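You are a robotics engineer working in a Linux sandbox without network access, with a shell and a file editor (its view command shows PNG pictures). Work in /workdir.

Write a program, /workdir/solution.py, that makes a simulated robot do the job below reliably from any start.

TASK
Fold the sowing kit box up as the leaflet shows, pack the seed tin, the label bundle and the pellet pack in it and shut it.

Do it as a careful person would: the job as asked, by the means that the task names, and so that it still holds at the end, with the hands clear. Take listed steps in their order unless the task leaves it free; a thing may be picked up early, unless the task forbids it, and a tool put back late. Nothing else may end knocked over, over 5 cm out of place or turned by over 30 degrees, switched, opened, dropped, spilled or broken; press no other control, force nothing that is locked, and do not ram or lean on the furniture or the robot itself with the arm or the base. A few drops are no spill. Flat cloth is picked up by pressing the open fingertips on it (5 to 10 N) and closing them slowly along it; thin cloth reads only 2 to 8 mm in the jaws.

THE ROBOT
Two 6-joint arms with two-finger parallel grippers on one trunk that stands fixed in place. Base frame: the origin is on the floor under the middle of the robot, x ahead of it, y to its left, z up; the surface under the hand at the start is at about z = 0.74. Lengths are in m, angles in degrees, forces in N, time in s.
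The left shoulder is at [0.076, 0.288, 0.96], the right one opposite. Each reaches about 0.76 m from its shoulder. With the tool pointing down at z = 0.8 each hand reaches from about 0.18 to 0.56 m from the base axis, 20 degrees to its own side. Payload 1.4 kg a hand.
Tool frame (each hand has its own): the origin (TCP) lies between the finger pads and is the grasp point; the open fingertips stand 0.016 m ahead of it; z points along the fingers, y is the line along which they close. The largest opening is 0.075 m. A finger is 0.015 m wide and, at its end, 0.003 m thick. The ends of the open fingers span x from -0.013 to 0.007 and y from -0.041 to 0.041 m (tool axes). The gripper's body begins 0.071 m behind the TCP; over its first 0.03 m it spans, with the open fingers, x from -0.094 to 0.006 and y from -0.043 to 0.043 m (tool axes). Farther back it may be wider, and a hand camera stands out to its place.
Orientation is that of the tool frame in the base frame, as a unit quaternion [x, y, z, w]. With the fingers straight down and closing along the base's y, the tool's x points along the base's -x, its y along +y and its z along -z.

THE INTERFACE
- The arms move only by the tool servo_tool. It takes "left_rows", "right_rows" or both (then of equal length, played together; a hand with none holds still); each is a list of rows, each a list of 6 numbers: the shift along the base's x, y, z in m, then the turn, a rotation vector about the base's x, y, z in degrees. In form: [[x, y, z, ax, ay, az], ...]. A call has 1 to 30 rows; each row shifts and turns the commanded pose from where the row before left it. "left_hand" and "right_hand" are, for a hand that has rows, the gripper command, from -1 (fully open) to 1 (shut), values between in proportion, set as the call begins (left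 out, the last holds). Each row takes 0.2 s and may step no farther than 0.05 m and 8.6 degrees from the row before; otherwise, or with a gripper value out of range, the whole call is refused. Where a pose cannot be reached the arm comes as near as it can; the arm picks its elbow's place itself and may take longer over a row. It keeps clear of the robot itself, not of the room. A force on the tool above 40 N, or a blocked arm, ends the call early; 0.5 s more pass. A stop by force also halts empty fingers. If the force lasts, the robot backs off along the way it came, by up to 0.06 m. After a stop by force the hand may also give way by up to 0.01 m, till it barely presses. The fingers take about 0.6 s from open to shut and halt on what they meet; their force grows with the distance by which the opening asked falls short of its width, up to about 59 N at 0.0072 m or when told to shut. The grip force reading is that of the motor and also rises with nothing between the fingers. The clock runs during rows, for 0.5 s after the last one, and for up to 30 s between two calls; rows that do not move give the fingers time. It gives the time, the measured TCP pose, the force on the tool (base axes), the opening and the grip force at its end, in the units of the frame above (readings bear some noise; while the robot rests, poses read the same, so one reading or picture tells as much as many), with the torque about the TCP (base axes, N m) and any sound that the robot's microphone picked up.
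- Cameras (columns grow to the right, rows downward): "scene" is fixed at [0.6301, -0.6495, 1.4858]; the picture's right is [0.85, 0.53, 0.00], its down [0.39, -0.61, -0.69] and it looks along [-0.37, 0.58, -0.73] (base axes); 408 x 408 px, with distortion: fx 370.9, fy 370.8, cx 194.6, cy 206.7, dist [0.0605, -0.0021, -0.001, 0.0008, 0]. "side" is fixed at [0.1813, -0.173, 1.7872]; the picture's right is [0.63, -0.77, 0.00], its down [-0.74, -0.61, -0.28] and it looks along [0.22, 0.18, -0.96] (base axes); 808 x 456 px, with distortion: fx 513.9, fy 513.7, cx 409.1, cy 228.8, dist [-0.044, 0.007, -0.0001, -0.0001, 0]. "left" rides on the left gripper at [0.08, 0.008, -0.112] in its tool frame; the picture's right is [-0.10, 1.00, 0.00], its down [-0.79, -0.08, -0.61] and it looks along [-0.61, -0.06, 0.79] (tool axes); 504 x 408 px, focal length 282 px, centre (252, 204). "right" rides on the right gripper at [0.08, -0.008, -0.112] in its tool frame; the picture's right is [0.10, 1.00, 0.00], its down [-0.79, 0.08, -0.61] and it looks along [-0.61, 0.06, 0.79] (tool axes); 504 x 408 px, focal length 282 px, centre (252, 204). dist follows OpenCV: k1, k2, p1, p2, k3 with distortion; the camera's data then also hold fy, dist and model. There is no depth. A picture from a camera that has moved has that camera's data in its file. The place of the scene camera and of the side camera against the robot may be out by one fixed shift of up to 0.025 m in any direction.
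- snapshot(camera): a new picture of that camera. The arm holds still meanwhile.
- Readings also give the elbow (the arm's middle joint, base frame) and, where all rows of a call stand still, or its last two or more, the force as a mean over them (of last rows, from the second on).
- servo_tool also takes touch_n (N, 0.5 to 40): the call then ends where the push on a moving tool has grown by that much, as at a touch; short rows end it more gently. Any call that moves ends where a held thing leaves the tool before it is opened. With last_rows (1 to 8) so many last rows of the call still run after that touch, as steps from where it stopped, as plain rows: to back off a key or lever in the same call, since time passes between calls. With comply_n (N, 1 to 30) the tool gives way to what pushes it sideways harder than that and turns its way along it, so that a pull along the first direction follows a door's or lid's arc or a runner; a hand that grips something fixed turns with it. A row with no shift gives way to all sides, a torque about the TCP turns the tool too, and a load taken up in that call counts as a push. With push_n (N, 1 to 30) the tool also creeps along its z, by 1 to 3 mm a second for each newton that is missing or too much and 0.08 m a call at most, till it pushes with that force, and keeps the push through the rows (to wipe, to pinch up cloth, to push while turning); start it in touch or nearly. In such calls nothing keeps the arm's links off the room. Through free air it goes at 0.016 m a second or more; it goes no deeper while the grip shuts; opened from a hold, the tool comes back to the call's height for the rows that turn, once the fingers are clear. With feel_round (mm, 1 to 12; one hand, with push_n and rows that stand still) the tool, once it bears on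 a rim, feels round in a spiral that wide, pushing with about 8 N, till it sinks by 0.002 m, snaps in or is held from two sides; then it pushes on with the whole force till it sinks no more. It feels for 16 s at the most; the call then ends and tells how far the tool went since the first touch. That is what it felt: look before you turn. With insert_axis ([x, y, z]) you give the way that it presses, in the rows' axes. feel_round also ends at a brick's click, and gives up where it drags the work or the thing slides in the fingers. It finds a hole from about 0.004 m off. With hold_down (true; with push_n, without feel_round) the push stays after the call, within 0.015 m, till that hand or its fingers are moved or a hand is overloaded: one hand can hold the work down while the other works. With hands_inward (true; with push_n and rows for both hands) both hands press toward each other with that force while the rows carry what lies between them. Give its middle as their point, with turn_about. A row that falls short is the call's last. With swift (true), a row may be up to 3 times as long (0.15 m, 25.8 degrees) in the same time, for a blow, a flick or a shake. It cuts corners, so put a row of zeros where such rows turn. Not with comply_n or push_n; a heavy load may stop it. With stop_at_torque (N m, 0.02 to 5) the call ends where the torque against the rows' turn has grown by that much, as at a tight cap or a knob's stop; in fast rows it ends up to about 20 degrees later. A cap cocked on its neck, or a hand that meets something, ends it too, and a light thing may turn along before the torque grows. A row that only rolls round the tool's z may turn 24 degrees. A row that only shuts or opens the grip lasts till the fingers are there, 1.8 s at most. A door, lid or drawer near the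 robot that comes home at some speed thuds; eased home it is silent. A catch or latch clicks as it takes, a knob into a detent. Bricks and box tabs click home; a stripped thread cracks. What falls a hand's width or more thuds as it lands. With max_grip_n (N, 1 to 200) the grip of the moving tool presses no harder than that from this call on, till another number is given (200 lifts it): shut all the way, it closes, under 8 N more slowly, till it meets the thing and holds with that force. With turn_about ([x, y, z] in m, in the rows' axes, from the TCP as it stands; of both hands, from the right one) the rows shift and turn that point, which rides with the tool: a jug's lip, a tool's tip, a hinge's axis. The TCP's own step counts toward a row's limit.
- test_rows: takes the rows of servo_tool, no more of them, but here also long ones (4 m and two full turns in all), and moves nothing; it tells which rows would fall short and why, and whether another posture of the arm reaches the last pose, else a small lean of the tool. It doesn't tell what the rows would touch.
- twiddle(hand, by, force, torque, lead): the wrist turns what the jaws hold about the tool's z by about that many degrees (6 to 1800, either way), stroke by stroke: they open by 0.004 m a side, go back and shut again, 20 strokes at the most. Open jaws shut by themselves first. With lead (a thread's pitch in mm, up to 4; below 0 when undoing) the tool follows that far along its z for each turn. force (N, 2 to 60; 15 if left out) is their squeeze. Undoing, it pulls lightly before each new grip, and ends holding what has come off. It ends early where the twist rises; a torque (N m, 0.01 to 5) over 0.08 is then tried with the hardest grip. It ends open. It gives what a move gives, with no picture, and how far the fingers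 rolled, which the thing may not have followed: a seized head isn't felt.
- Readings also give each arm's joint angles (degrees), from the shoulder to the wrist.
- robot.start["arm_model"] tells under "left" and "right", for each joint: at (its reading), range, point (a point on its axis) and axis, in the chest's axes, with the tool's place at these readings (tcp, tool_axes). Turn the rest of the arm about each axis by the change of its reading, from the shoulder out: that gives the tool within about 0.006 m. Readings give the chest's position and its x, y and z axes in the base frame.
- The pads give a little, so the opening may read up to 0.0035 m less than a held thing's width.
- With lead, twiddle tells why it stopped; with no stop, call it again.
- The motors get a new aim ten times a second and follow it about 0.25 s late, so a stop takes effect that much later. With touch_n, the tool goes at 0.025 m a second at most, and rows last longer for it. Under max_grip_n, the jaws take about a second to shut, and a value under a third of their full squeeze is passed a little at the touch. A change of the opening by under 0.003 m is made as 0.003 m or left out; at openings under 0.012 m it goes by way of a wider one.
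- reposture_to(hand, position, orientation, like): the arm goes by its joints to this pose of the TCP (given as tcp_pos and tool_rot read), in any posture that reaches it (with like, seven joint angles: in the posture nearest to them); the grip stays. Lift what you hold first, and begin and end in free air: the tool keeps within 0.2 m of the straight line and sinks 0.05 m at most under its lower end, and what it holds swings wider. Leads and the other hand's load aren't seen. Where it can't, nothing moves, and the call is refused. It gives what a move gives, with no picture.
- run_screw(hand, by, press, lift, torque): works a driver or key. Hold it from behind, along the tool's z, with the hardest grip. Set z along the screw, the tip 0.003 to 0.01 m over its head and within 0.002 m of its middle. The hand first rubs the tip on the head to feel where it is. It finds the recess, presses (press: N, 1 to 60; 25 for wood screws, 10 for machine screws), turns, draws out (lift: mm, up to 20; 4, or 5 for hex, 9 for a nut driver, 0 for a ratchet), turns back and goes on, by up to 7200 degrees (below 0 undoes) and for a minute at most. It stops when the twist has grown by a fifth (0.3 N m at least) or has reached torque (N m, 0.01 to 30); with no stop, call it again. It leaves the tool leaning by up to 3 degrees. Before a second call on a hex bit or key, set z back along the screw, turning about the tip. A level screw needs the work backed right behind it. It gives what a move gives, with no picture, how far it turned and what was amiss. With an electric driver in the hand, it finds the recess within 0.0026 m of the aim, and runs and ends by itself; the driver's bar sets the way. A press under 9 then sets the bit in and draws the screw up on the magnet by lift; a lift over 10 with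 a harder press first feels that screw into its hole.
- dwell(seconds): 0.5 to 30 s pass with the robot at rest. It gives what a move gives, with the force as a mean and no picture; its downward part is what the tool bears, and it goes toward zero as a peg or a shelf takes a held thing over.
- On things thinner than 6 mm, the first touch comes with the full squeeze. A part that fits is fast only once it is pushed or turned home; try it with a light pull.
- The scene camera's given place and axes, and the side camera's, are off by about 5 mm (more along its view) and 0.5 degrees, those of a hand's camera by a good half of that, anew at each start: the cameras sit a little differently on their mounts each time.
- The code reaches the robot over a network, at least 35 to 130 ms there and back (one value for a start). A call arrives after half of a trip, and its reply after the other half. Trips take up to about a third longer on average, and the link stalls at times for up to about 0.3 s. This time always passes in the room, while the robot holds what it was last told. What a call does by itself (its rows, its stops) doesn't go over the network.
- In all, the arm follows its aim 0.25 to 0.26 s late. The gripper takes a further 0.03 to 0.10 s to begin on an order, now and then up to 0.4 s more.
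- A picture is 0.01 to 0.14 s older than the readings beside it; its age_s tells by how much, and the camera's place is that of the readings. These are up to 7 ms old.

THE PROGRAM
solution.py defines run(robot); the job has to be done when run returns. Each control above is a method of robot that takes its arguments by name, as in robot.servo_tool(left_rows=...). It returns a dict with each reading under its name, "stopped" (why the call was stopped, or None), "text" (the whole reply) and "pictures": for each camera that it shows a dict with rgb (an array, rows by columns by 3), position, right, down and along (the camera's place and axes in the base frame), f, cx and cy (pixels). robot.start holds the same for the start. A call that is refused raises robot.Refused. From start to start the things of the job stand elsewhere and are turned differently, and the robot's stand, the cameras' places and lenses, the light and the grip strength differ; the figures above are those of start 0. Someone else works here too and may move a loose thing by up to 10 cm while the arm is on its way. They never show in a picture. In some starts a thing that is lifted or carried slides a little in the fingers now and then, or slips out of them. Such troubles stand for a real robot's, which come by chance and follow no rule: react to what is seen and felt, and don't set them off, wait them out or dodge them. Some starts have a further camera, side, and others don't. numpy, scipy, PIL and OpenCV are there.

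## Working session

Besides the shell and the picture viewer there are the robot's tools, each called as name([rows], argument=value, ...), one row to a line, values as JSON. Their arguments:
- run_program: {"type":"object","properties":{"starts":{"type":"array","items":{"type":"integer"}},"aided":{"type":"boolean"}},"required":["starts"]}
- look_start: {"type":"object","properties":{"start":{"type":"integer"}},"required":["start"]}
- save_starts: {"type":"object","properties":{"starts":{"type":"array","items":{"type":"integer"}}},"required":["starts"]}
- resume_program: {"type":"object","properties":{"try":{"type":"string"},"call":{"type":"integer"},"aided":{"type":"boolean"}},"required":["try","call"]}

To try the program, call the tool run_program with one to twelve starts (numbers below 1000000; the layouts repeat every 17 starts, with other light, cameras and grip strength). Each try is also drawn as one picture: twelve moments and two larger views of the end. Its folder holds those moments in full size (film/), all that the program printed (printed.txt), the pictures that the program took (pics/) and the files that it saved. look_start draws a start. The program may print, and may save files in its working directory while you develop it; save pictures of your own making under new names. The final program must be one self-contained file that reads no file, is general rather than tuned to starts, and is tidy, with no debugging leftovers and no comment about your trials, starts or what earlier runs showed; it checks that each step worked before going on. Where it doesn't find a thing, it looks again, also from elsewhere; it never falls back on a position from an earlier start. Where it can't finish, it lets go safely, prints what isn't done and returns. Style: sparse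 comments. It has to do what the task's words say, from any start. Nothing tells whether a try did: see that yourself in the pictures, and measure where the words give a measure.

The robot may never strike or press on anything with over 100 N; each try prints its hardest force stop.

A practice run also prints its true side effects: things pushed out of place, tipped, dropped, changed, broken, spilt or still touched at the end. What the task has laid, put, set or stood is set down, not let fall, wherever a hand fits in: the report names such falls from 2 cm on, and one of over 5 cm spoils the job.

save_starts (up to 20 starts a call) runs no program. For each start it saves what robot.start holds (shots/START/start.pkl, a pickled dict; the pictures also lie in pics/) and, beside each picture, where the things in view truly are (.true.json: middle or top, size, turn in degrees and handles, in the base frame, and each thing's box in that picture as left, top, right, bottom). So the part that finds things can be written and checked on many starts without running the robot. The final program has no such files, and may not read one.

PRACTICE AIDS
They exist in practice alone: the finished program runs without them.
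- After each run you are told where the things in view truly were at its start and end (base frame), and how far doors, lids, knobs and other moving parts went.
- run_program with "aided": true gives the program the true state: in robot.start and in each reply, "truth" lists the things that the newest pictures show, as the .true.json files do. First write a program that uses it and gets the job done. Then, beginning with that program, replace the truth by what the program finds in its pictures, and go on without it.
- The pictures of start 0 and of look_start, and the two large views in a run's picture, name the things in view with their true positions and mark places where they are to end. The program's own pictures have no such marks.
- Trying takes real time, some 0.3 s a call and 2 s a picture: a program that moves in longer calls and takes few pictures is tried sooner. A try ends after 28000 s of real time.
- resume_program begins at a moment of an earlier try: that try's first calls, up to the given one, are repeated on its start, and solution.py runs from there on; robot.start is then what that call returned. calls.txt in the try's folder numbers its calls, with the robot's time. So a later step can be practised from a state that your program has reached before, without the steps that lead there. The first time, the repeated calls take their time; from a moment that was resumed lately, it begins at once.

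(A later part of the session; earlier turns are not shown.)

```bash
cd /workdir; for r in 081_start2 081_start4; do echo == $r; grep -n "STEP shut" runs/$r/out.txt | head -2; awk '/STEP fold the back wall up/{f=1} f&&/^LOOK/{print} /STEP shut the lid 1/{g=1} /STEP shut the lid 2/{g=0} g' runs/$r/out.txt | cut -c1-230 | head -70; done
```

```text
== 081_start2
1158:STEP shut the lid 1
1229:STEP shut the lid 2
LOOK #773 t1408 cpu4.2 box 387 -41 -1.5 err 0.7 -2.0 -0.3 FW=90(+2) WT=80(-14) IW=99(+11) BW=43(-4) L=0(+5) LF=57 LS=92(-3) LFE=90 LBE=96 LLW=103 RS=92 RFE=90(-2) RBE=99 RLW=91(+2) bundle[10 -2]0 t pack[6 -3]0
LOOK #797 t1451 cpu1.3 box 387 -40 -1.5 err 0.7 -0.6 -0.2 FW=90(+2) WT=80(-14) IW=99(+11) BW=43?(-4) L=0(+5) LF=57 LS=92(-3) LFE=90 LBE=96 LLW=103 RS=92 RFE=90(-2) RBE=99? RLW=91(+2) bundle[10 -2]0 t pack[6 -3]0
LOOK #821 t1493 cpu1.2 box 387 -40 -1.5 err 0.9 -0.6 -0.3 FW=90(+2) WT=80(-14) IW=99(+11) BW=43?(-4) L=0(+5) LF=57 LS=92(-3) LFE=90 LBE=96 LLW=103 RS=92 RFE=90(-2) RBE=99? RLW=91(+2) bundle[14 -1]1 t pack[6 -3]0
LOOK #847 t1539 cpu1.3 box 387 -40 -1.5 err 1.0 -1.0 -0.3 FW=90(+2) WT=80(-14) IW=99(+11) BW=43?(-4) L=0(+5) LF=57 LS=92(-3) LFE=90 LBE=96 LLW=103 RS=92 RFE=90(-2) RBE=99? RLW=91(+2) bundle[14 -1]-0
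STEP shut the lid 1
shut 39.1 left 1 0 right [-0.00 -0.79 0.62] [-1.00 0.00 -0.00]
#848 L[-24 422 249] w0 f[-0 -1 -0] 
#849 R[-1 -112 79] w0 f[0 1 -0] 
#850 R[0 -88 40] w0 f[1 0 -0] 
#851 L[6 235 77] w48 f[2 -1 -0] 
#852 L[6 206 36] w48 f[0 -0 0] 
#853 L[5 167 34] w48 f[-0 -1 1] 
#854 L[3 168 35] w48 f[0 -0 0] 
#855 L[4 145 36] w48 f[2 -0 -1] R[-1 -80 40] w0 f[1 -1 1] BW=48
      err 0 3 [-4 12 0] slid [-2 1 0] ff [-0.0 -1.0 0.0] felt [0.2 0.9 0.5]
#856 L[1 144 50] w48 f[-0 -1 1] R[-1 -83 38] w0 f[0 0 0] BW=54 L=1 box 385 -39 -1.1
      err 7 5 [-1 -8 2] slid [-2 -2 0] ff [-0.0 -1.8 0.0] felt [0.3 1.1 0.7]
#857 L[0 133 56] w48 f[-0 -2 -0] R[-1 -81 37] w0 f[-0 0 -0] BW=62 box 385 -42 -1.2
      err 9 9 [-1 0 -0] slid [-3 -3 0] ff [-0.0 -2.0 0.0] felt [-0.1 0.9 0.6]
#858 L[0 120 61] w48 f[-1 -1 -2] R[1 -81 36] w0 f[-0 0 -0] BW=70 box 384 -42 -1.1
      err 13 13 [2 0 -0] slid [-2 -3 0] ff [-0.0 -2.4 0.0] felt [-0.5 0.8 0.5]
#859 L[0 108 63] w48 f[-0 -1 0] R[2 -81 37] w0 f[2 1 -1] BW=78 L=2 box 384 -43 -1.1
      err 17 17 [3 0 0] slid [-0 -4 0] ff [-0.0 -2.9 -0.1] felt [-0.3 0.7 0.3]
#860 L[5 94 67] w48 f[0 -2 -0] R[2 -80 37] w0 f[-0 1 0] BW=87 L=3 box 385 -43 -1.2
      err 21 21 [-3 1 -2] slid [0 -3 0] ff [0.0 -3.3 -0.4] felt [0.2 -1.1 -0.1]
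#861 L[4 84 65] w48 f[1 -3 -2] R[-1 -79 37] w0 f[-2 1 0] BW=91 L=10 LBE=97 box 385 -43 -1.7
      err 25 25 [-5 0 -1] slid [-3 -2 0] ff [-0.0 -3.7 -0.8] felt [-0.5 -1.5 -0.4]
#862 L[-1 76 61] w48 f[0 -3 -2] R[3 -78 36] w0 f[-0 2 -0] L=23 LBE=99 box 385 -45 -1.7
      err 29 28 [3 -4 -1] slid [1 -3 0] ff [0.0 -4.2 -1.1] felt [-0.1 -3.7 -1.2]
#863 L[-2 64 53] w48 f[2 -3 -1] R[2 -77 36] w0 f[-0 5 1] L=48 LBE=100 RBE=100 box 386 -45 -1.9
      err 32 34 [2 1 3] slid [0 -2 0] ff [0.0 -4.5 -1.3] felt [0.5 -3.8 -1.1]
#864 L[-1 60 50] w48 f[0 -3 -1] R[-1 -78 36] w0 f[0 3 1] L=64 box 386 -44 -2.1
      err 40 40 [-1 1 1] slid [-2 -2 0] ff [0.0 -4.5 -2.0] felt [0.9 -2.9 -1.5]
#865 L[-1 60 48] w48 f[-0 -2 -3] R[-1 -80 36] w0 f[-1 0 0] L=65
#866 R[-2 -117 121] w0 f[-0 0 -1]  box 386 -44 -2.2
#867 R[-2 -79 123] w0 f[-1 0 0] L=66 box 386 -44 -2.1
#868 L[-1 60 48] w48 f[-0 -1 -2] R[-1 -70 113] w0 f[0 -1 -0] 
      err 0 0 [-0 2 -3] slid [-3 -2 0] ff [-0.0 0.3 -0.7] felt [-0.3 1.8 -2.0]
#869 L[0 60 49] w48 f[2 -1 -1] R[-2 -66 98] w0 f[0 2 -2] LF=63 LBE=97 RBE=99 box 386 -46 -2.3
      err 11 14 [3 -1 2] slid [-1 -4 0] ff [-0.0 1.5 -2.1] felt [-0.1 2.8 -2.5]
#870 L[0 61 47] w48 f[3 -2 -2] R[-2 -64 86] w0 f[2 2 -2] BW=88 L=73 LF=77 LBE=96
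      err 26 28 [3 2 3] slid [-1 -3 0] ff [-0.0 4.1 -2.8] felt [0.4 4.5 -2.3]
#871 L[-0 61 47] w48 f[-1 -5 -4] R[3 -57 86] w0 f[3 7 -2] BW=86 L=77 LF=94 LBE=91 RBE=91
      err 40 33 [-3 1 -5] slid [-2 -3 0] ff [0.0 7.0 -1.9] felt [0.3 9.8 -3.7]
#872 L[0 65 57] w48 f[1 -3 -1] R[4 -24 82] w0 f[-0 3 -0] BW=83 L=62 LF=131 LBE=89 RBE=90 box 381 -70 -1.9
      err 40 40 [-4 -29 -2] slid [-5 -24 0] ff [0.0 7.0 -1.9] felt [-0.1 5.6 -1.5]
#873 L[1 70 56] w48 f[1 -0 -7] R[3 -21 74] w0 f[-2 1 -0] BW=82 L=63 LF=127 RLW=90 box 381 -71 -1.9
#874 L[0 68 56] w48 f[2 -2 -8] R[3 -21 66] w0 f[-0 2 2] BW=83 L=66 LF=132
#875 L[0 65 54] w48 f[3 -2 -10] R[4 -21 58] w0 f[-1 1 3] BW=86 L=68 LF=140 LBE=90
#876 L[-1 73 61] w48 f[1 -4 -15] R[3 -53 93] w0 f[-1 3 4] BW=84 L=61 LF=75 LBE=89 box 382 -71 -1.9
#877 R[3 -51 90] w0 f[-1 4 3] BW=82 L=63 LF=77
#878 R[3 -47 46] w0 f[-1 2 0] BW=85 L=74 LF=103
#879 R[2 -49 42] w0 f[-2 2 -2] L=75 LF=102
#880 R[3 -50 41] w0 f[-1 2 -6] 
#881 L[4 96 118] w48 f[-2 1 -1] L=48 LF=75 box 382 -71 -2.0
#882 R[-5 -39 132] w0 f[0 1 0] BW=63 box 382 -71 -1.9
#883 L[-59 156 239] w0 f[-0 0 -1] L=42 box 382 -71 -2.0
#885 R[-56 -89 238] w0 f[-0 0 0] BW=50
LOOK #886 t1594 cpu4.0 box 382 -72 -1.9 err -0.0 -1.1 0.1 FW=90(+2) WT=80(-14) IW=99(+11) BW=50(-3) L=42(+3) LF=75(+3) LS=92(-3) LFE=90 LBE=89(+7) LLW=103(-11) RS=92 RFE=90(-2) RBE=90?(+10) RLW=90(+2) bundle[13 -2]-1
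LOOK #886 t1594 cpu4.0 box 382 -72 -1.9 err -0.0 -1.1 0.1 FW=90(+2) WT=80(-14) IW=99(+11) BW=50(-3) L=42(+3) LF=75(+3) LS=92(-3) LFE=90 LBE=89(+7) LLW=103(-11) RS=92 RFE=90(-2) RBE=90?(+10) RLW=90(+2) bundle[13 -2]-1
STEP slide the box within reach 4
tow right [3 32 2] [-0.00 -0.00 1.00]
#887 L[-24 456 248] w0 f[-0 1 0] 
#888 R[-2 -75 95] w40 f[1 -1 -0] 
#889 R[-1 -75 36] w40 f[0 -0 -1]  box 382 -71 -1.9
#890 R[-3 -74 33] w9 f[-0 0 0] IW=100 box 382 -72 -2.0
#891 R[-3 -74 33] w9 f[-0 -0 -1] 
#892 R[-3 -73 34] w9 f[0 0 0]  box 386 -43 -0.2
#893 R[-3 -73 34] w9 f[1 1 0] 
#894 R[-3 -74 34] w9 f[1 1 1] BW=49 box 386 -41 -0.2
== 081_start4
1148:STEP shut the lid 1
LOOK #741 t1386 cpu4.2 box 364 -37 0.1 err 1.2 -0.8 0.1 FW=90(+2) WT=79(-11) IW=100(+4) BW=43(-6) L=0(+7) LF=55 LS=92(-3) LFE=90(-3) LBE=93 LLW=96(-6) RS=92(+2) RFE=90 RBE=88 RLW=97(+4) MISSING seed tin
LOOK #791 t1487 cpu1.3 box 364 -33 0.0 err 0.2 2.4 0.0 FW=90(+2) WT=79(-11) IW=100(+4) BW=42?(-5) L=0(+7) LF=55 LS=92(-3) LFE=90(-3) LBE=93 LLW=96(-6) RS=92?(+2) RFE=90 RBE=88? RLW=97(+4) ed tin[9 4]
LOOK #816 t1531 cpu1.3 box 365 -33 0.0 err 1.2 2.1 0.0 FW=90(+2) WT=79(-11) IW=100(+4) BW=42?(-5) L=0(+7) LF=55 LS=92(-3) LFE=90(-3) LBE=93 LLW=96(-6) RS=92?(+2) RFE=90 RBE=88? RLW=97(+4) bundle[-8 3]1 ed tin[10 5]
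LOOK #843 t1580 cpu1.3 box 365 -32 0.0 err 0.9 2.6 0.0 FW=90(+2) WT=79(-11) IW=100(+4) BW=42?(-5) L=0(+7) LF=55 LS=92(-3) LFE=90(-3) LBE=93 LLW=96(-6) RS=92?(+2) RFE=90 RBE=88? RLW=97(+4) bundle[-8 3]1
STEP shut the lid 1
shut 39.1 left 1 0 right [-0.00 -0.79 0.62] [-1.00 0.00 -0.00]
#844 L[-7 414 246] w0 f[0 1 0] 
#845 R[3 -109 81] w0 f[0 -0 -1] 
#846 R[4 -86 40] w0 f[-1 -0 0] 
#847 R[3 -84 38] w0 f[0 1 -1] 
#848 R[1 -83 37] w0 f[-0 -0 -1] 
#849 L[-3 242 79] w48 f[-1 0 -1] 
#850 L[-3 213 39] w48 f[0 -0 -1] 
#851 L[-4 175 36] w48 f[-0 -0 0] 
#852 L[-1 173 37] w48 f[-0 1 0] 
#853 L[-5 153 38] w48 f[-0 -1 1] R[1 -78 36] w0 f[0 1 0] BW=47 box 364 -33 0.2
      err 0 2 [6 7 -2] slid [0 1 0] ff [-0.0 -1.0 0.0] felt [-0.4 -0.3 0.0]
#854 L[-1 148 49] w48 f[1 1 1] R[4 -79 36] w0 f[-1 0 2] BW=52 box 364 -33 -0.2
      err 6 5 [4 -5 0] slid [3 0 0] ff [-0.0 -1.7 0.0] felt [-0.3 -0.2 0.1]
#855 L[0 135 56] w48 f[-0 -1 1] R[2 -78 35] w0 f[-1 1 0] BW=61 L=1 RBE=89 box 365 -33 -0.9
      err 9 10 [-2 1 -2] slid [0 1 0] ff [0.0 -2.0 0.0] felt [0.1 -0.7 -0.3]
#856 L[1 120 63] w48 f[-2 -1 0] R[-1 -78 35] w0 f[-1 1 0] BW=71
      err 14 14 [-4 1 -2] slid [-2 1 0] ff [0.0 -2.5 0.0] felt [-0.1 -1.0 -0.3]
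#857 L[-2 108 64] w48 f[-1 -1 1] R[-0 -78 35] w0 f[1 2 -1] BW=79 L=2 box 364 -33 0.0
      err 18 18 [2 -0 -0] slid [-1 1 0] ff [-0.0 -3.0 -0.2] felt [-0.7 -1.1 -0.6]
#858 L[-2 94 65] w48 f[1 -1 0] R[4 -78 34] w0 f[-1 2 0] BW=87 L=3 RBE=90
      err 22 22 [6 0 -1] slid [3 1 0] ff [0.0 -3.4 -0.5] felt [-0.5 -1.6 -0.7]
#859 L[10 83 63] w48 f[1 -3 -1] R[3 -78 35] w0 f[0 2 0] BW=91 L=12
      err 26 26 [-6 -1 -0] slid [2 2 0] ff [0.0 -3.8 -0.8] felt [-0.5 -3.7 -1.3]
#860 L[7 72 59] w48 f[0 -3 -0] R[3 -77 35] w0 f[0 2 0] L=30 RBE=92 box 364 -34 0.2
      err 30 30 [-4 -1 0] slid [2 2 0] ff [0.0 -4.3 -1.2] felt [-1.2 -4.5 -1.9]
#861 L[7 63 51] w48 f[-1 -4 -1] R[6 -76 36] w0 f[-1 4 1] L=55 box 362 -34 0.9
      err 37 39 [1 1 2] slid [5 2 0] ff [-0.0 -4.5 -1.8] felt [-1.4 -3.4 -2.0]
#862 L[8 65 52] w49 f[-1 -0 -3] R[2 -78 34] w0 f[-0 0 1] L=57
#863 R[5 -116 124] w0 f[-1 -0 0] 
#864 R[9 -74 124] w0 f[-1 -0 -1] 
#865 L[8 65 51] w49 f[-1 -1 -1] R[10 -67 114] w0 f[1 1 -1] BW=90 L=58 LF=62 RBE=91
      err 0 0 [-3 2 -3] slid [5 5 0] ff [0.0 0.2 -0.8] felt [1.0 4.5 -3.0]
#866 L[5 59 52] w49 f[-1 -1 0] R[11 -63 100] w0 f[1 1 -2] L=62 LF=80 RBE=90 box 358 -36 1.9
      err 10 14 [-8 -5 2] slid [-2 -2 0] ff [0.0 1.3 -2.1] felt [0.5 5.1 -3.5]
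#867 L[7 60 50] w49 f[-1 -2 -1] R[9 -66 90] w0 f[-3 2 -0] L=66 LF=83 box 351 -36 -1.1
      err 25 24 [1 1 -0] slid [-5 -2 0] ff [-0.0 4.0 -2.9] felt [0.2 5.1 -2.9]
#868 L[8 60 50] w49 f[1 -3 -1] R[6 -59 87] w0 f[-0 3 -1] BW=89 LF=99 box 350 -36 -1.1
      err 36 32 [5 -1 -4] slid [-5 -2 0] ff [0.0 6.4 -2.4] felt [0.3 7.5 -3.1]
#869 L[7 59 53] w48 f[1 -3 -0] R[5 -55 81] w0 f[0 3 -1] BW=90 L=60 LF=111 box 351 -37 -1.1
      err 40 40 [6 -4 -1] slid [-4 -5 0] ff [-0.0 7.1 -1.9] felt [0.6 6.5 -2.4]
#870 L[7 59 49] w49 f[-1 -1 -4] R[5 -55 74] w0 f[0 3 -0] L=67 LF=116 box 351 -37 -1.2
#871 L[7 59 48] w49 f[-0 -4 -8] R[5 -56 64] w0 f[-0 3 2] L=72 LF=118
#872 L[7 60 48] w49 f[2 -4 -9] R[5 -56 57] w0 f[-1 2 1] BW=91 L=75 LF=119
#873 L[7 62 39] w49 f[-0 -1 -7] R[5 -81 106] w0 f[-0 0 1] BW=88 L=95 LF=85 LBE=90 box 351 -34 -1.1
#874 R[10 -47 106] w0 f[0 0 0] 
#875 R[11 -50 51] w0 f[1 0 0] 
#876 R[10 -52 45] w0 f[-0 0 -3] 
#877 R[10 -54 44] w0 f[-1 -1 -5] 
#878 L[9 75 121] w48 f[1 0 0] 
#879 R[10 -49 132] w0 f[-1 0 0] 
#880 L[-57 129 240] w0 f[-0 -0 -0]  box 351 -34 -1.0
#882 R[-47 -119 240] w0 f[-0 0 -0]  box 351 -34 -1.1
LOOK #883 t1638 cpu4.0 box 351 -32 -0.8 err -0.1 1.5 0.2 FW=90(+2) WT=79(-11) IW=100(+5) BW=88 L=95(-8) LF=85(+30) LS=92(-3) LFE=90(-3) LBE=90(+3) LLW=96(-4) RS=92(+2) RFE=90 RBE=90(-2) RLW=97(-5) bundle[-11 2]1
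LOOK #883 t1638 cpu4.0 box 351 -32 -0.8 err -0.1 1.5 0.2 FW=90(+2) WT=79(-11) IW=100(+5) BW=88 L=95(-8) LF=85(+30) LS=92(-3) LFE=90(-3) LBE=90(+3) LLW=96(-4) RS=92(+2) RFE=90 RBE=90(-2) RLW=97(-5) bundle[-11 2]1
#884 L[1 413 243] w0 f[2 1 2]  box 351 -34 -1.0
#885 R[22 -346 240] w0 f[-0 0 -0]  box 351 -34 -1.1
DONE
```

```bash
cd /workdir; cat src/f_two.py
```

```text
    def stances(self, hand, spots, states, press):
        """Ways to press on the card with shut fingers, the best first: quality, joints, footing, place, axes and corner."""
        places = self.box.world(np.c_[spots, np.full(len(spots), CARD)])
        q, margin = ik(hand, places[:, None] - apply(UPRIGHT, LOWEST), UPRIGHT)
        spot, i = np.nonzero((margin > 7) & (self.on_table(places) > 0.015)[:, None])
        q = q[spot, i]
        room = np.minimum(np.minimum(margin[spot, i] - 4, 20), self.rooms(hand, q, 0, raised(states)))
        quality = room - 0.3 * spot - 8 * (1 + UPRIGHT[i, 2, 2]) - np.maximum(press - most_press(hand, q, LOWEST[i]), 0)
        best = np.argsort(np.where(room > 3, -quality, np.inf))[:min((room > 3).sum(), 300)]
        return quality[best], q[best], vec(*map(footing, spots))[spot[best]], places[spot[best]], UPRIGHT[i[best]], LOWEST[i[best]]

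    def pair(self, works, spots, states, press, push, what):
        """The best way for one hand to work while the other holds against its push.
        Works are (room, cost, hand, joints, aimed joints, width, result)."""
        best, result, holds = -np.inf, None, {}
        works = [(room, cost + self.whim(), *rest) for room, cost, *rest in works]
        for room, cost, hand, q, aims, width, value in sorted(works, key=lambda w: w[1] - worth(w[0]))[:120]:
            other = OTHER[hand]
            if worth(room) - cost <= best:
                break
            if other not in holds:
                quality, joints, levers, *stance = self.stances(other, spots, states, press)
                aimed = pressing(other, *stance, press, -0.65 * push * (1, 1, 0))
                holds[other] = np.minimum(quality, joint_room(aimed) + 4), arm_spheres(other, joints, 0), arm_spheres(other, aimed, 0), levers, stance
            quality, spheres, aimed, levers, (places, R, corners) = holds[other]
            middle = fk(hand, q)[0].mean(0)
            twist = np.abs(np.cross(middle - places, push)[:, 2]) * 0.085 / levers
            crossed = np.maximum(SIDE[hand] * (places[:, 1] - middle[1]) + 0.04, 0)
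            merit = 0.4 * quality - 240 * np.maximum(twist - 0.25, 0) ** 2 - 100 * crossed - 8 - cost
            k = np.flatnonzero(worth(room) + merit > best)
            if len(k):
                way = np.vstack([q, *[moved(hand, q[n], 0.06 * EZ) for n in (0, len(q) // 2)]])
                gap = np.minimum(sphere_gap(arm_spheres(hand, way, width), spheres[k]).min(0) - 0.012,
                                 sphere_gap(arm_spheres(hand, aims, width), aimed[k]).min(0) + 0.002)
                total = worth(np.minimum(500 * gap, room)) + merit[k]
                if total.max() > best:
                    best, i = total.max(), k[np.argmax(total)]
                    result = value, (other, places[i], R[i], corners[i], press), best
        if result is None:
            raise OutOfReach(f'no way to reach {what} with both hands')
        return result

    def hold(self, hand, place, R, point, press):
        arms = self.arms
        self.travel(hand, solve(hand, place + 0.07 * EZ, R, point), 0)
        lead = arms.settle(hand, place + 0.008 * EZ, R, point, 0.003)
        arms.move(hand, solve(hand, place + lead, R, point, -3 * EZ), step=0.004)
        place = np.r_[arms.point(hand, point)[:2], place[2]]
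        arms.move(hand, pressing(hand, place, R, point, press), step=0.012)
        self.holder = hand, place, R, point, press
        self.held_at = arms.point(hand, point)

    def let_go(self):
        if not self.holder:
            return
        hand, place, R, point, _ = self.holder
        self.holder = None
        place = np.r_[self.arms.point(hand, point)[:2], place[2]]
        self.arms.move(hand, [solve(hand, place + h * EZ, R, point) for h in (0, 0.02, 0.07)], step=0.02)

    def slid(self):
        hand, _, _, point, _ = self.holder
        return (self.arms.point(hand, point) - self.held_at) * (1, 1, 0)

    def bear(self, hand, path, push, width=None, share=0.65, **options):
        """Moves the working hand while the holding one takes up its push."""
        other, place, R, corner, press = self.holder
        paths = {hand: path, other: [pressing(other, place, R, corner, press, -share * push * (1, 1, 0))]}
        self.arms.run(paths, None if width is None else {hand: width}, **{'step': 0.012, **options})

    def follow(self, hand, places, R, point, forces, widths=None, limit=14, stride=0.008, free=None, **options):
        """Leads a point of the tool along places on the box, a stride ahead of where it has got to.
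        Along the free directions it keeps up the force and lets the card decide the place."""
        arms = self.arms
        way = np.r_[0, np.cumsum(np.linalg.norm(np.diff(places, axis=0), axis=1))]
        lead, felt, goal, stuck, off = np.zeros(6), forces[0], 0, 0, np.zeros(3)
        for _ in range(int(2 * way[-1] / stride) + 6):
            aim = solve(hand, places[goal] + off + self.slid(), R[goal], point[goal], forces[goal]) + lead
            self.bear(hand, [aim], felt, None if widths is None else widths[goal], **options)
            here, felt = arms.point(hand, point[goal]) - self.slid(), arms.force(hand, point[goal])
            at = np.argmin(np.linalg.norm(places - here, axis=1))
            say('      err', goal, at, fmt((places[goal] - here) @ self.box.axes * 1e3, 0), 'slid', fmt(self.slid() @ self.box.axes * 1e3, 0), 'ff', fmt(forces[goal] @ self.box.axes), 'felt', fmt(felt @ self.box.axes))
            stuck += np.linalg.norm(felt) > limit or -felt[2] > most_press(hand, arms.joints(hand), point[goal]) - 1
            if way[at] > way[-1] - 0.0015 or stuck > 1:
                break
            if not stuck:
                if free is not None:
                    off = free[at] * np.clip(free[at] @ (here - places[at]), -0.008, 0.008)
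                lead += 0.75 * (solve(hand, places[goal] + off + self.slid(), R[goal], point[goal]) - arms.joints(hand))
                goal = min(np.searchsorted(way, way[at] + stride), len(way) - 1)
        return at

    def touching(self, box, name, spot, R, shape):
        """Where the tool must be to touch the outer face of a panel with its nose over a spot; and the point that touches."""
        _, crease, out, outline = PANELS[name]
        axes, t = box.frames()[name]
        local = axes.T @ R
        p = np.r_[spot, 0] - local @ shape[0]
        points = p[:, None] + shape @ np.swapaxes(local, 1, 2)
        over = ((points[..., :2] > outline.min(0) - 0.007) & (points[..., :2] < outline.max(0) + 0.007)).all(-1)
        depth = np.where(over, points[..., 2], -1)
        p[:, 2] -= depth.max(1)
        weight = np.exp((depth - depth.max(1, keepdims=True)) / 0.0005)
        return p @ axes.T + t, (weight @ shape) / weight.sum(1, keepdims=True)

    def pushing(self, box, creases, place):
        """The force at a place that holds these creases as the box has them."""
        levers = [np.cross(axis, place - point) for point, axis in map(box.hinge, creases)]
        moments = [self.box.spring(n, box.angles[n]) for n in creases]
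        return np.linalg.lstsq(np.r_[levers, 0.006 * np.eye(3)], np.r_[moments, 0, 0, 0], rcond=None)[0]

    def take_hold(self, stance):
        self.park(OTHER[stance[0]])
        self.hold(*stance)

    def push(self, name, states, spot, spots, press=20, limit=14, tilts=(0, 15, 30, 42), seconds=0):
        """Pushes a panel through these states with shut fingers."""
        box, arms = self.box, self.arms
        angles = vec(*[s.angles[name] for s in states])
        way = box.hinge(name)[1][2]
        turns = (0, 0.45, 0.8) if abs(way) > 0.5 else (0,)
        azimuth, tilt, spin, turn = grid(range(0, 360, 45), tilts, range(0, 360, 30), turns)
        shape, works = finger_points(0), []
        for hand in HANDS:
            keep = np.arange(len(spin))
            score = np.full(len(spin), 20.0)
            cost = 0.08 * tilt
            joints = np.zeros((len(spin), 6, 6))
            for k, n in enumerate(np.linspace(0, len(states) - 1, 6).round().astype(int)):
                R = leaning(azimuth[keep], tilt[keep], spin[keep] + way * turn[keep] * angles[n])
                p, point = self.touching(states[n], name, spot, R, shape)
                joints[keep, k], margin = ik(hand, p, R)
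                ok = margin > 4
                keep, margin, point = keep[ok], margin[ok], point[ok]
                room = self.rooms(hand, joints[keep, k], 0, states[n].slabs([name]), tip=-1)
                score[keep] = np.minimum(score[keep], np.minimum(margin, room))
                stand_off = apply(R[ok], point - NOSE) @ states[n].frames()[name][0][:, 2]
                cost[keep] += (140 if k < 4 else 50) * np.maximum(stand_off - 0.008, 0)
                keep = keep[score[keep] > 2]
            works += [(score[i], cost[i], hand, joints[i], joints[i], 0, (hand, i)) for i in keep]
        middle = states[len(states) // 2]
        place = middle.frames()[name][0] @ np.r_[spot, 0] + middle.frames()[name][1]
        (hand, i), stance, _ = self.pair(works, spots, states[::len(states) // 4], press, self.pushing(middle, [name], place), 'the ' + name)
        say(name, hand, azimuth[i], tilt[i], spin[i], turn[i], 'hold', stance[0], fmt(box.local(stance[1]) * 1e3), fmt(-stance[2][:, 2], 2))
        R = leaning(azimuth[i], tilt[i], spin[i] + way * turn[i] * angles)
        p, point = map(np.concatenate, zip(*[self.touching(s, name, spot, r[None], shape) for s, r in zip(states, R)]))
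        places = p + apply(R, point)
        say('   contact', fmt(np.linalg.norm(point - NOSE, axis=1)[::6] * 1e3, 0), fmt([1e3 * (r @ (c - NOSE)) @ s.frames()[name][0][:, 2] for r, c, s in zip(R, point, states)][::6], 0))
        forces = [0.8 * self.pushing(s, [name], c) for s, c in zip(states, places)]
        self.take_hold(stance)
        start = places[0] - 0.016 * states[0].frames()[name][0][:, 2]
        self.travel(hand, solve(hand, start + 0.05 * EZ, R[0], point[0]), 0)
        arms.move(hand, solve(hand, start, R[0], point[0]), step=0.015)
        self.follow(hand, places, R, point, forces, limit=limit)
        if seconds:
            arms.call('dwell', seconds=seconds)
        back = np.flatnonzero(angles > rest_after(angles[-1]) - 35)[::-4]
        path = [solve(hand, places[k], R[k], point[k]) for k in back]
        last = back[-1]
        away = places[last] - 0.008 * states[last].frames()[name][0][:, 2]
        arms.move(hand, path + [solve(hand, away + h * EZ, R[last], point[last]) for h in (0, 0.05)], step=0.02)

    def fold_ear(self, name, bend, spots, seconds=0):
        box = self.box
        side, crease, out, _ = PANELS[name]
        spot = vec(np.sign(crease[0]) * 0.099, crease[1] + 0.044 * out[1])
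        states = [box.bent({name: a, side: np.interp(a, (0, 40, 150), (box.angles[side], min(box.angles[side], 81), min(box.angles[side], 81) - 4))}) for a in np.linspace(box.angles[name], bend, 49)]
        self.push(name, states, spot, spots, seconds=seconds)
        self.box = box.bent({name: rest_after(bend)})

    def right_side(self, name, spots):
        """Pushes a side in till its ears stand on the base."""
        box = self.box
        states = [box.bent({name: a}) for a in np.linspace(min(box.angles[name], 85), 107, 13)]
        self.push(name, states, vec(np.sign(PANELS[name][1][0]) * 0.118, 0), spots, 14, 8, (0, 15, 30))
        self.righted.add(name)
        self.box = box.bent({name: 90})

    def astride_works(self, out, states, places, rolls, points, widths, forces, skip, cost=0.0):
        """The ways to lead a finger along places with the jaws across a crease."""
        works = []
        for hand, flip, lean in itertools.product(HANDS, (1, -1), range(-40, 41, 10)):
            R, point = self.astride_tool(out, rolls, points, flip, lean)
            q, margin = ik(hand, places - apply(R, point), R)
            if margin.min() > 3:
                aims = solve(hand, places, R, point, forces)
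                room = min(self.rooms(hand, a, w, s.slabs(skip)) for a, w, s in zip(q, widths, states))
                room = min(room, margin.min(), joint_room(aims).min() + 4, 500 * trunk_gap(arm_spheres(hand, aims, WIDE)).min() + 4, 20)
                works.append((room, 0.15 * abs(lean) + cost, hand, q, aims, np.mean(widths), (hand, flip, lean, q)))
        return works

    def astride_tool(self, out, rolls, points, flip, lean):
        corner = low_corner(self.box.axes @ astride(out, 0, lean, flip))
        return self.box.axes @ astride(out, rolls, lean, flip), points * (1, flip, 1) + corner * EX

    def edge_path(self, name, states, spot, rolls, widths, bites):
        """How the outer finger carries a flap by its edge through these states, its tip so far below that edge."""
        _, crease, out, _ = PANELS[name]
        frames = [s.frames()[name] for s in states]
        edge = edge_of(name) + spot * np.cross(out, EZ)
        edges, radial = vec(*[t + R @ edge for R, t in frames]), vec(*[R @ out for R, _ in frames])
        slope = wrap(np.degrees(np.arctan2(radial[:, 2], radial @ self.box.axes @ out)) - 90) + 90
        floor = TABLE + np.where(self.on_table(edges) < -0.01, -0.007, 0.004)
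        bites = np.minimum(bites, np.where(slope < 90, (edges[:, 2] - floor) / cosd(rolls), 1))
        down = np.where((slope > 90 + rolls)[:, None], radial, rot(self.box.hinge(name)[1], rolls) @ EZ)
        return edges - bites[:, None] * down, np.c_[0 * widths, widths / 2, 0 * widths + TIP], edges, radial

    def wall_path(self, name, angles, spot, last_roll):
        states = [self.box.bent({name: a}) for a in angles]
        rolls, widths = np.interp(angles, (3, 17, 50, 130), (-16, -10, -10, last_roll)), np.interp(angles, (3, 17, 45, 90), (0.06, 0.05, 0.05, 0.02))
        places, points, edges, radial = self.edge_path(name, states, spot, rolls, widths, np.interp(angles, (80, 130), (0.015, 0.008)))
        forces = vec(*[0.8 * self.pushing(s, [name], p) for s, p in zip(states, edges)])
        return (states, places, rolls, points, widths, forces - np.interp(angles, (20, 55), (5, 0))[:, None] * radial), radial

    def fold_over(self, name, bend, spots, holds, seconds=0):
        """Bends a flap whose edge is off the table right over, so that it springs back to upright."""
        arms, out = self.arms, PANELS[name][2]
        works = []
        for spot, last_roll in itertools.product(spots, (-25, -10, 10)):
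            path, _ = self.wall_path(name, np.linspace(self.box.angles[name], bend, 7), spot, last_roll)
            found = self.astride_works(out, *path, self.box.flat() + [name], 0.05 * abs(last_roll + 10) + 40 * abs(spot - spots[0]))
            works += [(*w[:6], (*w[6], spot, last_roll)) for w in found]
        (hand, flip, lean, q, spot, last_roll), stance, _ = self.pair(works, holds, path[0], 20, path[5][1], 'the ' + name)
        say(name, hand, flip, lean, spot, last_roll, 'hold', stance[0], fmt(self.box.local(stance[1]) * 1e3), fmt(-stance[2][:, 2] @ self.box.axes, 2))
        self.take_hold(stance)
        angles = np.linspace(self.box.angles[name], bend, 61)
        (_, places, rolls, points, widths, forces), radial = self.wall_path(name, angles, spot, last_roll)
        R, point = self.astride_tool(out, rolls, points, flip, lean)
        self.come_to(hand, places[0] + 0.01 * self.box.axes @ out, R[0], point[0], widths[0])
        at = self.follow(hand, places, R, point, forces, widths, limit=27, free=radial * np.interp(angles, (35, 60), (1, 0))[:, None])
        if seconds:
            arms.call('dwell', seconds=seconds)
        back = np.flatnonzero((angles > min(rest_after(angles[at]) - 15, angles[at] - 8)) & (angles <= angles[at]))[::-4]
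        self.leave(hand, places[back], R[back], point[back], 0.04)
        self.box = self.box.bent({name: max(rest_after(angles[at]), self.box.angles[name])})

    def come_to(self, hand, place, R, point, width):
        self.travel(hand, solve(hand, place + self.slid() + 0.06 * EZ, R, point), width)
        self.arms.settle(hand, place + self.slid(), R, point, 0.003)

    def leave(self, hand, places, R, point, width=None):
        path = [solve(hand, p + self.slid(), r, c) for p, r, c in zip(places, R, point)]
        self.bear(hand, path + [solve(hand, places[-1] + self.slid() + 0.055 * EZ, R[-1], point[-1])], np.zeros(3), width, step=0.02)

    def front(self, wall, over):
        top = np.interp(over, (0, 55, 120, 180), (0, 10, 68, 85))
        return self.box.but(front_wall=wall, wall_top=top, inner_wall=over - top)

    def raise_front(self, holds):
        arms, angles = self.arms, self.box.angles
        first, begun = angles['front wall'], angles['wall top'] + angles['inner wall']
        wall = np.linspace(first, 92, 61)
        states = [self.front(a, np.interp(a, (first, first + 12, 92), (begun, max(begun, 42), max(begun, 58)))) for a in wall]
        rolls, widths = 0 * wall - 25, 0 * wall + 0.04
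        places, points, edges, _ = self.edge_path('inner wall', states, 0, rolls, widths, np.interp(wall, (40, 70), (0.026, 0.018)))
        forces = vec(*[0.8 * self.pushing(s, FRONT, p) for s, p in zip(states, edges)])
        path = [a[::10] for a in (states, places, rolls, points, widths, forces)]
        (hand, flip, lean, q), stance, _ = self.pair(self.astride_works(-EY, *path, FRONT), holds, path[0], 14, forces[30], 'the front wall')
        say('front', hand, flip, lean, 'hold', stance[0], fmt(self.box.local(stance[1]) * 1e3), fmt(-stance[2][:, 2] @ self.box.axes, 2))
        self.take_hold(stance)
        R, point = self.astride_tool(-EY, rolls, points, flip, lean)
        self.come_to(hand, places[0] - 0.012 * self.box.axes[:, 1], R[0], point[0], 0.04)
        at = self.follow(hand, places, R, point, forces, widths, limit=9, stride=0.012)
        back = np.arange(at, min(at - 1, 14), -4)
        self.leave(hand, places[back], R[back], point[back])
        self.box, self.righted = self.front(rest_after(wall[at]), 25), set()

    def roll_path(self):
        """The inner fingertip bears on the inner wall while the outer finger comes to back the front wall.
        A wall that is curled already is first pushed upright by the outer finger."""
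        angles, axes = self.box.angles, self.box.axes
        first, begun = angles['front wall'], angles['wall top'] + angles['inner wall']
        curled = begun > 75
        bent = min(begun, 125) if curled else max(begun + 22, 50)
        over = np.r_[np.interp(range(30), (18, 29), (min(begun, bent), bent)), np.linspace(bent, 150, 32)[1:]]
        wall = np.interp(over, (55, 85, 125, 145), (91, 85, 85, 89))
        wall[:30] = np.linspace(first, wall[29], 30)
        rolls = np.interp(over, (100, 150), (-25, 0))
        states = [self.front(a, b) for a, b in zip(wall, over)]
        places = self.on_panel(states, 'inner wall', np.interp(over, (50, 150), (-0.15, -0.17)))
        jaws = axes @ astride(-EY, rolls, 0, 1)
        outside = np.stack([self.on_panel(states, 'front wall', 0 * wall + y) for y in np.linspace(-0.08, -0.1255, 24)], 1)
        spans = (outside - places[:, None]) @ jaws
        widths = np.where(spans[..., 2] < 0.003, spans[..., 1], 0).max(1)
        inward = np.interp(range(61), (0, 22, 31, 45, 60), (0.5, 5 if curled else 1.8, 5, 3.5, 2.5))
        press = np.interp(over - over[0], (0, 25, 50), (0, 4, 7.5)) * np.interp(over, (90, 150), (1, 0.55))
        forces = np.c_[0 * over, inward, -press] @ axes.T
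        if curled:
            tips = self.on_panel(states, 'front wall', 0 * wall - 0.115)
            share = np.interp(range(61), (29, 40), (1, 0))
            places += share[:, None] * (tips - WIDE * jaws[..., 1] - places)
            widths += share * (WIDE - widths)
        else:
            widths = np.maximum(widths, np.interp(over, (90, 135), (0.056, 0.03), right=0))
        points = np.c_[0 * widths, -widths / 2 - np.interp(over, (60, 120), (0.003, 0)), 0 * widths + TIP]
        return (states, places, rolls, points, widths, forces), over

    def roll_front(self, holds):
        """Rolls the wall over the ears, squeezes it shut and rocks it, lightly held, till its tabs drop into their slots."""
        arms, box = self.arms, self.box
        whole, over = self.roll_path()
        _, places, rolls, points, widths, forces = whole
        rocked = self.front(90, 180), box.world(vec(0, -0.078, 0.022)), 20, TIP * EZ, 0.02, -6 * EZ
        path = [np.array([*a[::10], last]) for a, last in zip(whole, rocked)]
        works = [(w[0], 4 * w[1], *w[2:]) for w in self.astride_works(-EY, *path, FRONT + ['left front ear', 'right front ear', 'base'])]
        (hand, flip, lean, q), stance, total = self.pair(works, holds, path[0], 14, path[5][3], 'the front wall')
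        say('roll', round(total, 1), hand, flip, lean, 'hold', stance[0], fmt(self.box.local(stance[1]) * 1e3), fmt(-stance[2][:, 2] @ self.box.axes, 2))
        self.take_hold(stance)
        arms.clicks, self.righted = 0, set()
        R, point = self.astride_tool(-EY, rolls, points, flip, lean)
        self.come_to(hand, places[0] - 0.027 * box.axes[:, 1] + 0.004 * EZ, R[0], point[0], widths[0])
        at = self.follow(hand, places, R, point, forces, widths, limit=18, max_grip_n=22)
        if over[at] < 108:
            back = np.arange(at, -1, -5)
            self.leave(hand, places[back], R[back], point[back], WIDE)
            return
        place = box.world(vec(0, -0.0732, np.clip(arms.point(hand, NOSE)[2] - TABLE, 0.017, 0.022))) + self.slid()
        self.bear(hand, [solve(hand, place, R[-1], NOSE, -2 * EZ)] * 5, np.zeros(3), 0, max_grip_n=50)
        squeezed = arms.jaws(hand, 0, 50)
        say('  squeezed', round(squeezed * 1e3, 1))
        if 0.004 < squeezed < 0.025:
            self.rock(hand)
        place, axes = arms.point(hand, NOSE), arms.pose(hand)[1]
        arms.move(hand, [solve(hand, place, axes, NOSE)] * 3, 0.06, max_grip_n=200)
        arms.move(hand, solve(hand, place + 0.07 * EZ, rot(box.hinge('front wall')[1], -10) @ R[-1], NOSE), step=0.015)
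        self.box = box.bent(ROLLED)

    def rock(self, hand):
        """Leans the jaws inward with the rolled wall in them, which draws its inner half down."""
        arms, axis, pivot = self.arms, self.box.hinge('front wall')[1], NOSE - 0.017 * EZ
        place, R = arms.point(hand, pivot), arms.pose(hand)[1]
        arms.jaws(hand, 0, 32)
        for roll in (5, 10, 15, 20, 24, 28):
            self.bear(hand, [solve(hand, place, rot(axis, roll) @ R, pivot, -min(roll / 1.5, 8) * EZ)] * 2, np.zeros(3))
            if arms.clicks > 1:
                break
        arms.move(hand, solve(hand, place, rot(axis, roll) @ R, pivot, -2 * EZ))
        arms.move(hand, arms.aimed(hand), arms.width(hand) + 0.005, max_grip_n=200)

    def seat_front(self):
        """Presses on top of the rolled wall, so that its tabs click home."""
        if self.attempt > 1:
            self.roll_front(INSIDE)
        for x in (0, -0.045, 0.045):
            if self.arms.clicks < 2:
                self.let_go()
                self.press_wall(self.box.world(vec(x, -0.072, 0.052)))

    def press_wall(self, place):
        box, options = self.box, []
        for hand, azimuth, tilt, spin in itertools.product(HANDS, range(0, 360, 45), (0, 10, 20), (90, 270)):
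            R = box.axes @ leaning(azimuth, tilt, spin)
            q, margin = ik(hand, place - R @ NOSE, R)
            keywords = dict(width=0, other=arm_spheres(OTHER[hand], PARK[OTHER[hand]], WIDE))
            options.append((0.3 * tilt + max(25 - most_press(hand, q, NOSE), 0), hand, q[None], margin, keywords, (hand, R)))
        hand, R = self.choose(options, 'the top of the front wall')
        self.take_hold((hand, place, R, NOSE, 6))
        for press in (12, 19, 26):
            self.arms.move(hand, pressing(hand, self.holder[1], R, NOSE, press), step=0.012)

    def overhang(self, name):
        return -self.on_table(self.box.world(edge_of(name)))

    def lift_edge(self, name, spots):
        """One fingertip pins the card at a crease while the other catches the flap's edge and rolls it up."""
        arms, box = self.arms, self.box
        _, crease, out, _ = PANELS[name]
        inset, reach = 0.003, reach_of(name)
        width, span = reach + inset + 0.012, reach * cosd(box.angles[name]) - 0.005
        parked = {h: arm_spheres(OTHER[h], PARK[OTHER[h]], WIDE) for h in HANDS}
        if -0.013 < self.overhang(name) < 0.004:
            raise OutOfReach(f'the {name} ends at the edge of the table')

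        def pad(R, flip, opening, share=1.0):
            return vec(low_corner(R), -flip * (opening / 2 + 0.001) * (2 * share - 1), TIP)

        options = []
        for hand, flip, lean, spot, top in itertools.product(HANDS, (1, -1), range(-28, 29, 7), spots, (55, 48, 42)):
            place = box.world(crease + spot * np.cross(out, EZ) - inset * out + CARD / 2 * EZ)
            R = box.axes @ astride(out, np.linspace(-3, top, 4), lean, flip)
            point = pad(R[0], flip, width)
            q, margin = ik(hand, place - R @ point, R)
            if margin.min() > 2 and self.on_table(place) > 0.016:
                aims = pressing(hand, place, R, point, 20)
                margin = min(margin.min(), joint_room(aims).min() + 3, 500 * trunk_gap(arm_spheres(hand, aims, WIDE)).min())
                weak = max(19 - most_press(hand, q[0], point), 0)
                cost = lean ** 2 / 40 + 30 * abs(spot - spots[0]) + 1.5 * weak + (55 - top) ** 2 / 30
                keywords = dict(width=width, slabs=box.slabs(box.flat() + [name]), other=parked[hand])
                options.append((cost, hand, q, margin + 7 * (margin > 3), keywords, (hand, flip, lean, top, place)))
        hand, flip, lean, top, place = self.choose(options, 'the ' + name)
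        say('lift', name, hand, flip, lean, top, fmt(box.local(place) * 1e3))
        axis, level = box.hinge(name)[1], box.axes @ astride(out, -2.8, lean, flip)
        R = level

        def at(place, roll, opening, press, share=1.0):
            axes, point = rot(axis, roll) @ R, pad(R, flip, opening, share)
            return pressing(hand, place + axes @ (point - pad(R, flip, opening)), axes, point, press)

        def anchor():
            return arms.point(hand, pad(R, flip, arms.width(hand)))

        self.park(OTHER[hand])
        self.travel(hand, at(place + 0.06 * EZ, 0, width, 0), width)
        lead = arms.settle(hand, place + 0.008 * EZ, R, pad(R, flip, width))
        arms.move(hand, at(place + lead, 0, width, 2), step=0.004)
        place = np.r_[anchor()[:2], place[2]]
        for _ in range(3):
            arms.move(hand, at(place, 0, width, 19, 0.7), step=0.012)
            askew = rotvec(arms.pose(hand)[1] @ level.T) @ axis
            say('  askew', round(askew, 1))
            if abs(askew) < 0.6:
                break
            R = rot(axis, -np.clip(askew, -2.5, 2.5)) @ R
        place = np.r_[anchor()[:2], place[2]] + 0.004 * box.axes @ out
        arms.move(hand, [at(place, 0, span, 19, 0.7)] * 3, span, step=0.003, max_grip_n=26)
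        say('  closed', round(arms.width(hand) * 1e3, 1), round(arms.reading[hand + '_grip_force']), 'asked', round(span * 1e3, 1))
        arms.move(hand, [at(anchor(), 0, span, 19, 0.85)] * 3, 0, max_grip_n=15)
        held = arms.width(hand)
        say('  shut', round(held * 1e3, 1), round(arms.reading[hand + '_grip_force']), 'askew', round(rotvec(arms.pose(hand)[1] @ level.T) @ axis, 1))
        place, roll = anchor(), (top + 3) * (held > span - 0.005)
        arms.move(hand, [at(place, a, held, 19) for a in np.linspace(0, roll, 14)[1:]])
        say('  rolled', round(arms.width(hand) * 1e3, 1), round(arms.reading[hand + '_grip_force']))
        arms.move(hand, at(anchor(), roll, held, 5), min(arms.width(hand) + 0.004, WIDE), step=0.012, max_grip_n=200)
        arms.move(hand, [at(anchor(), roll, width, 3)] * 2, width)
        place = anchor() - 0.004 * box.axes @ out
        arms.move(hand, [at(place + h * EZ, roll * share, width, 0) for h, share in ((0.006, 1), (0.012, 0.6), (0.03, 0.2), (0.07, 0))])
        self.box = box.bent({name: 17})
```

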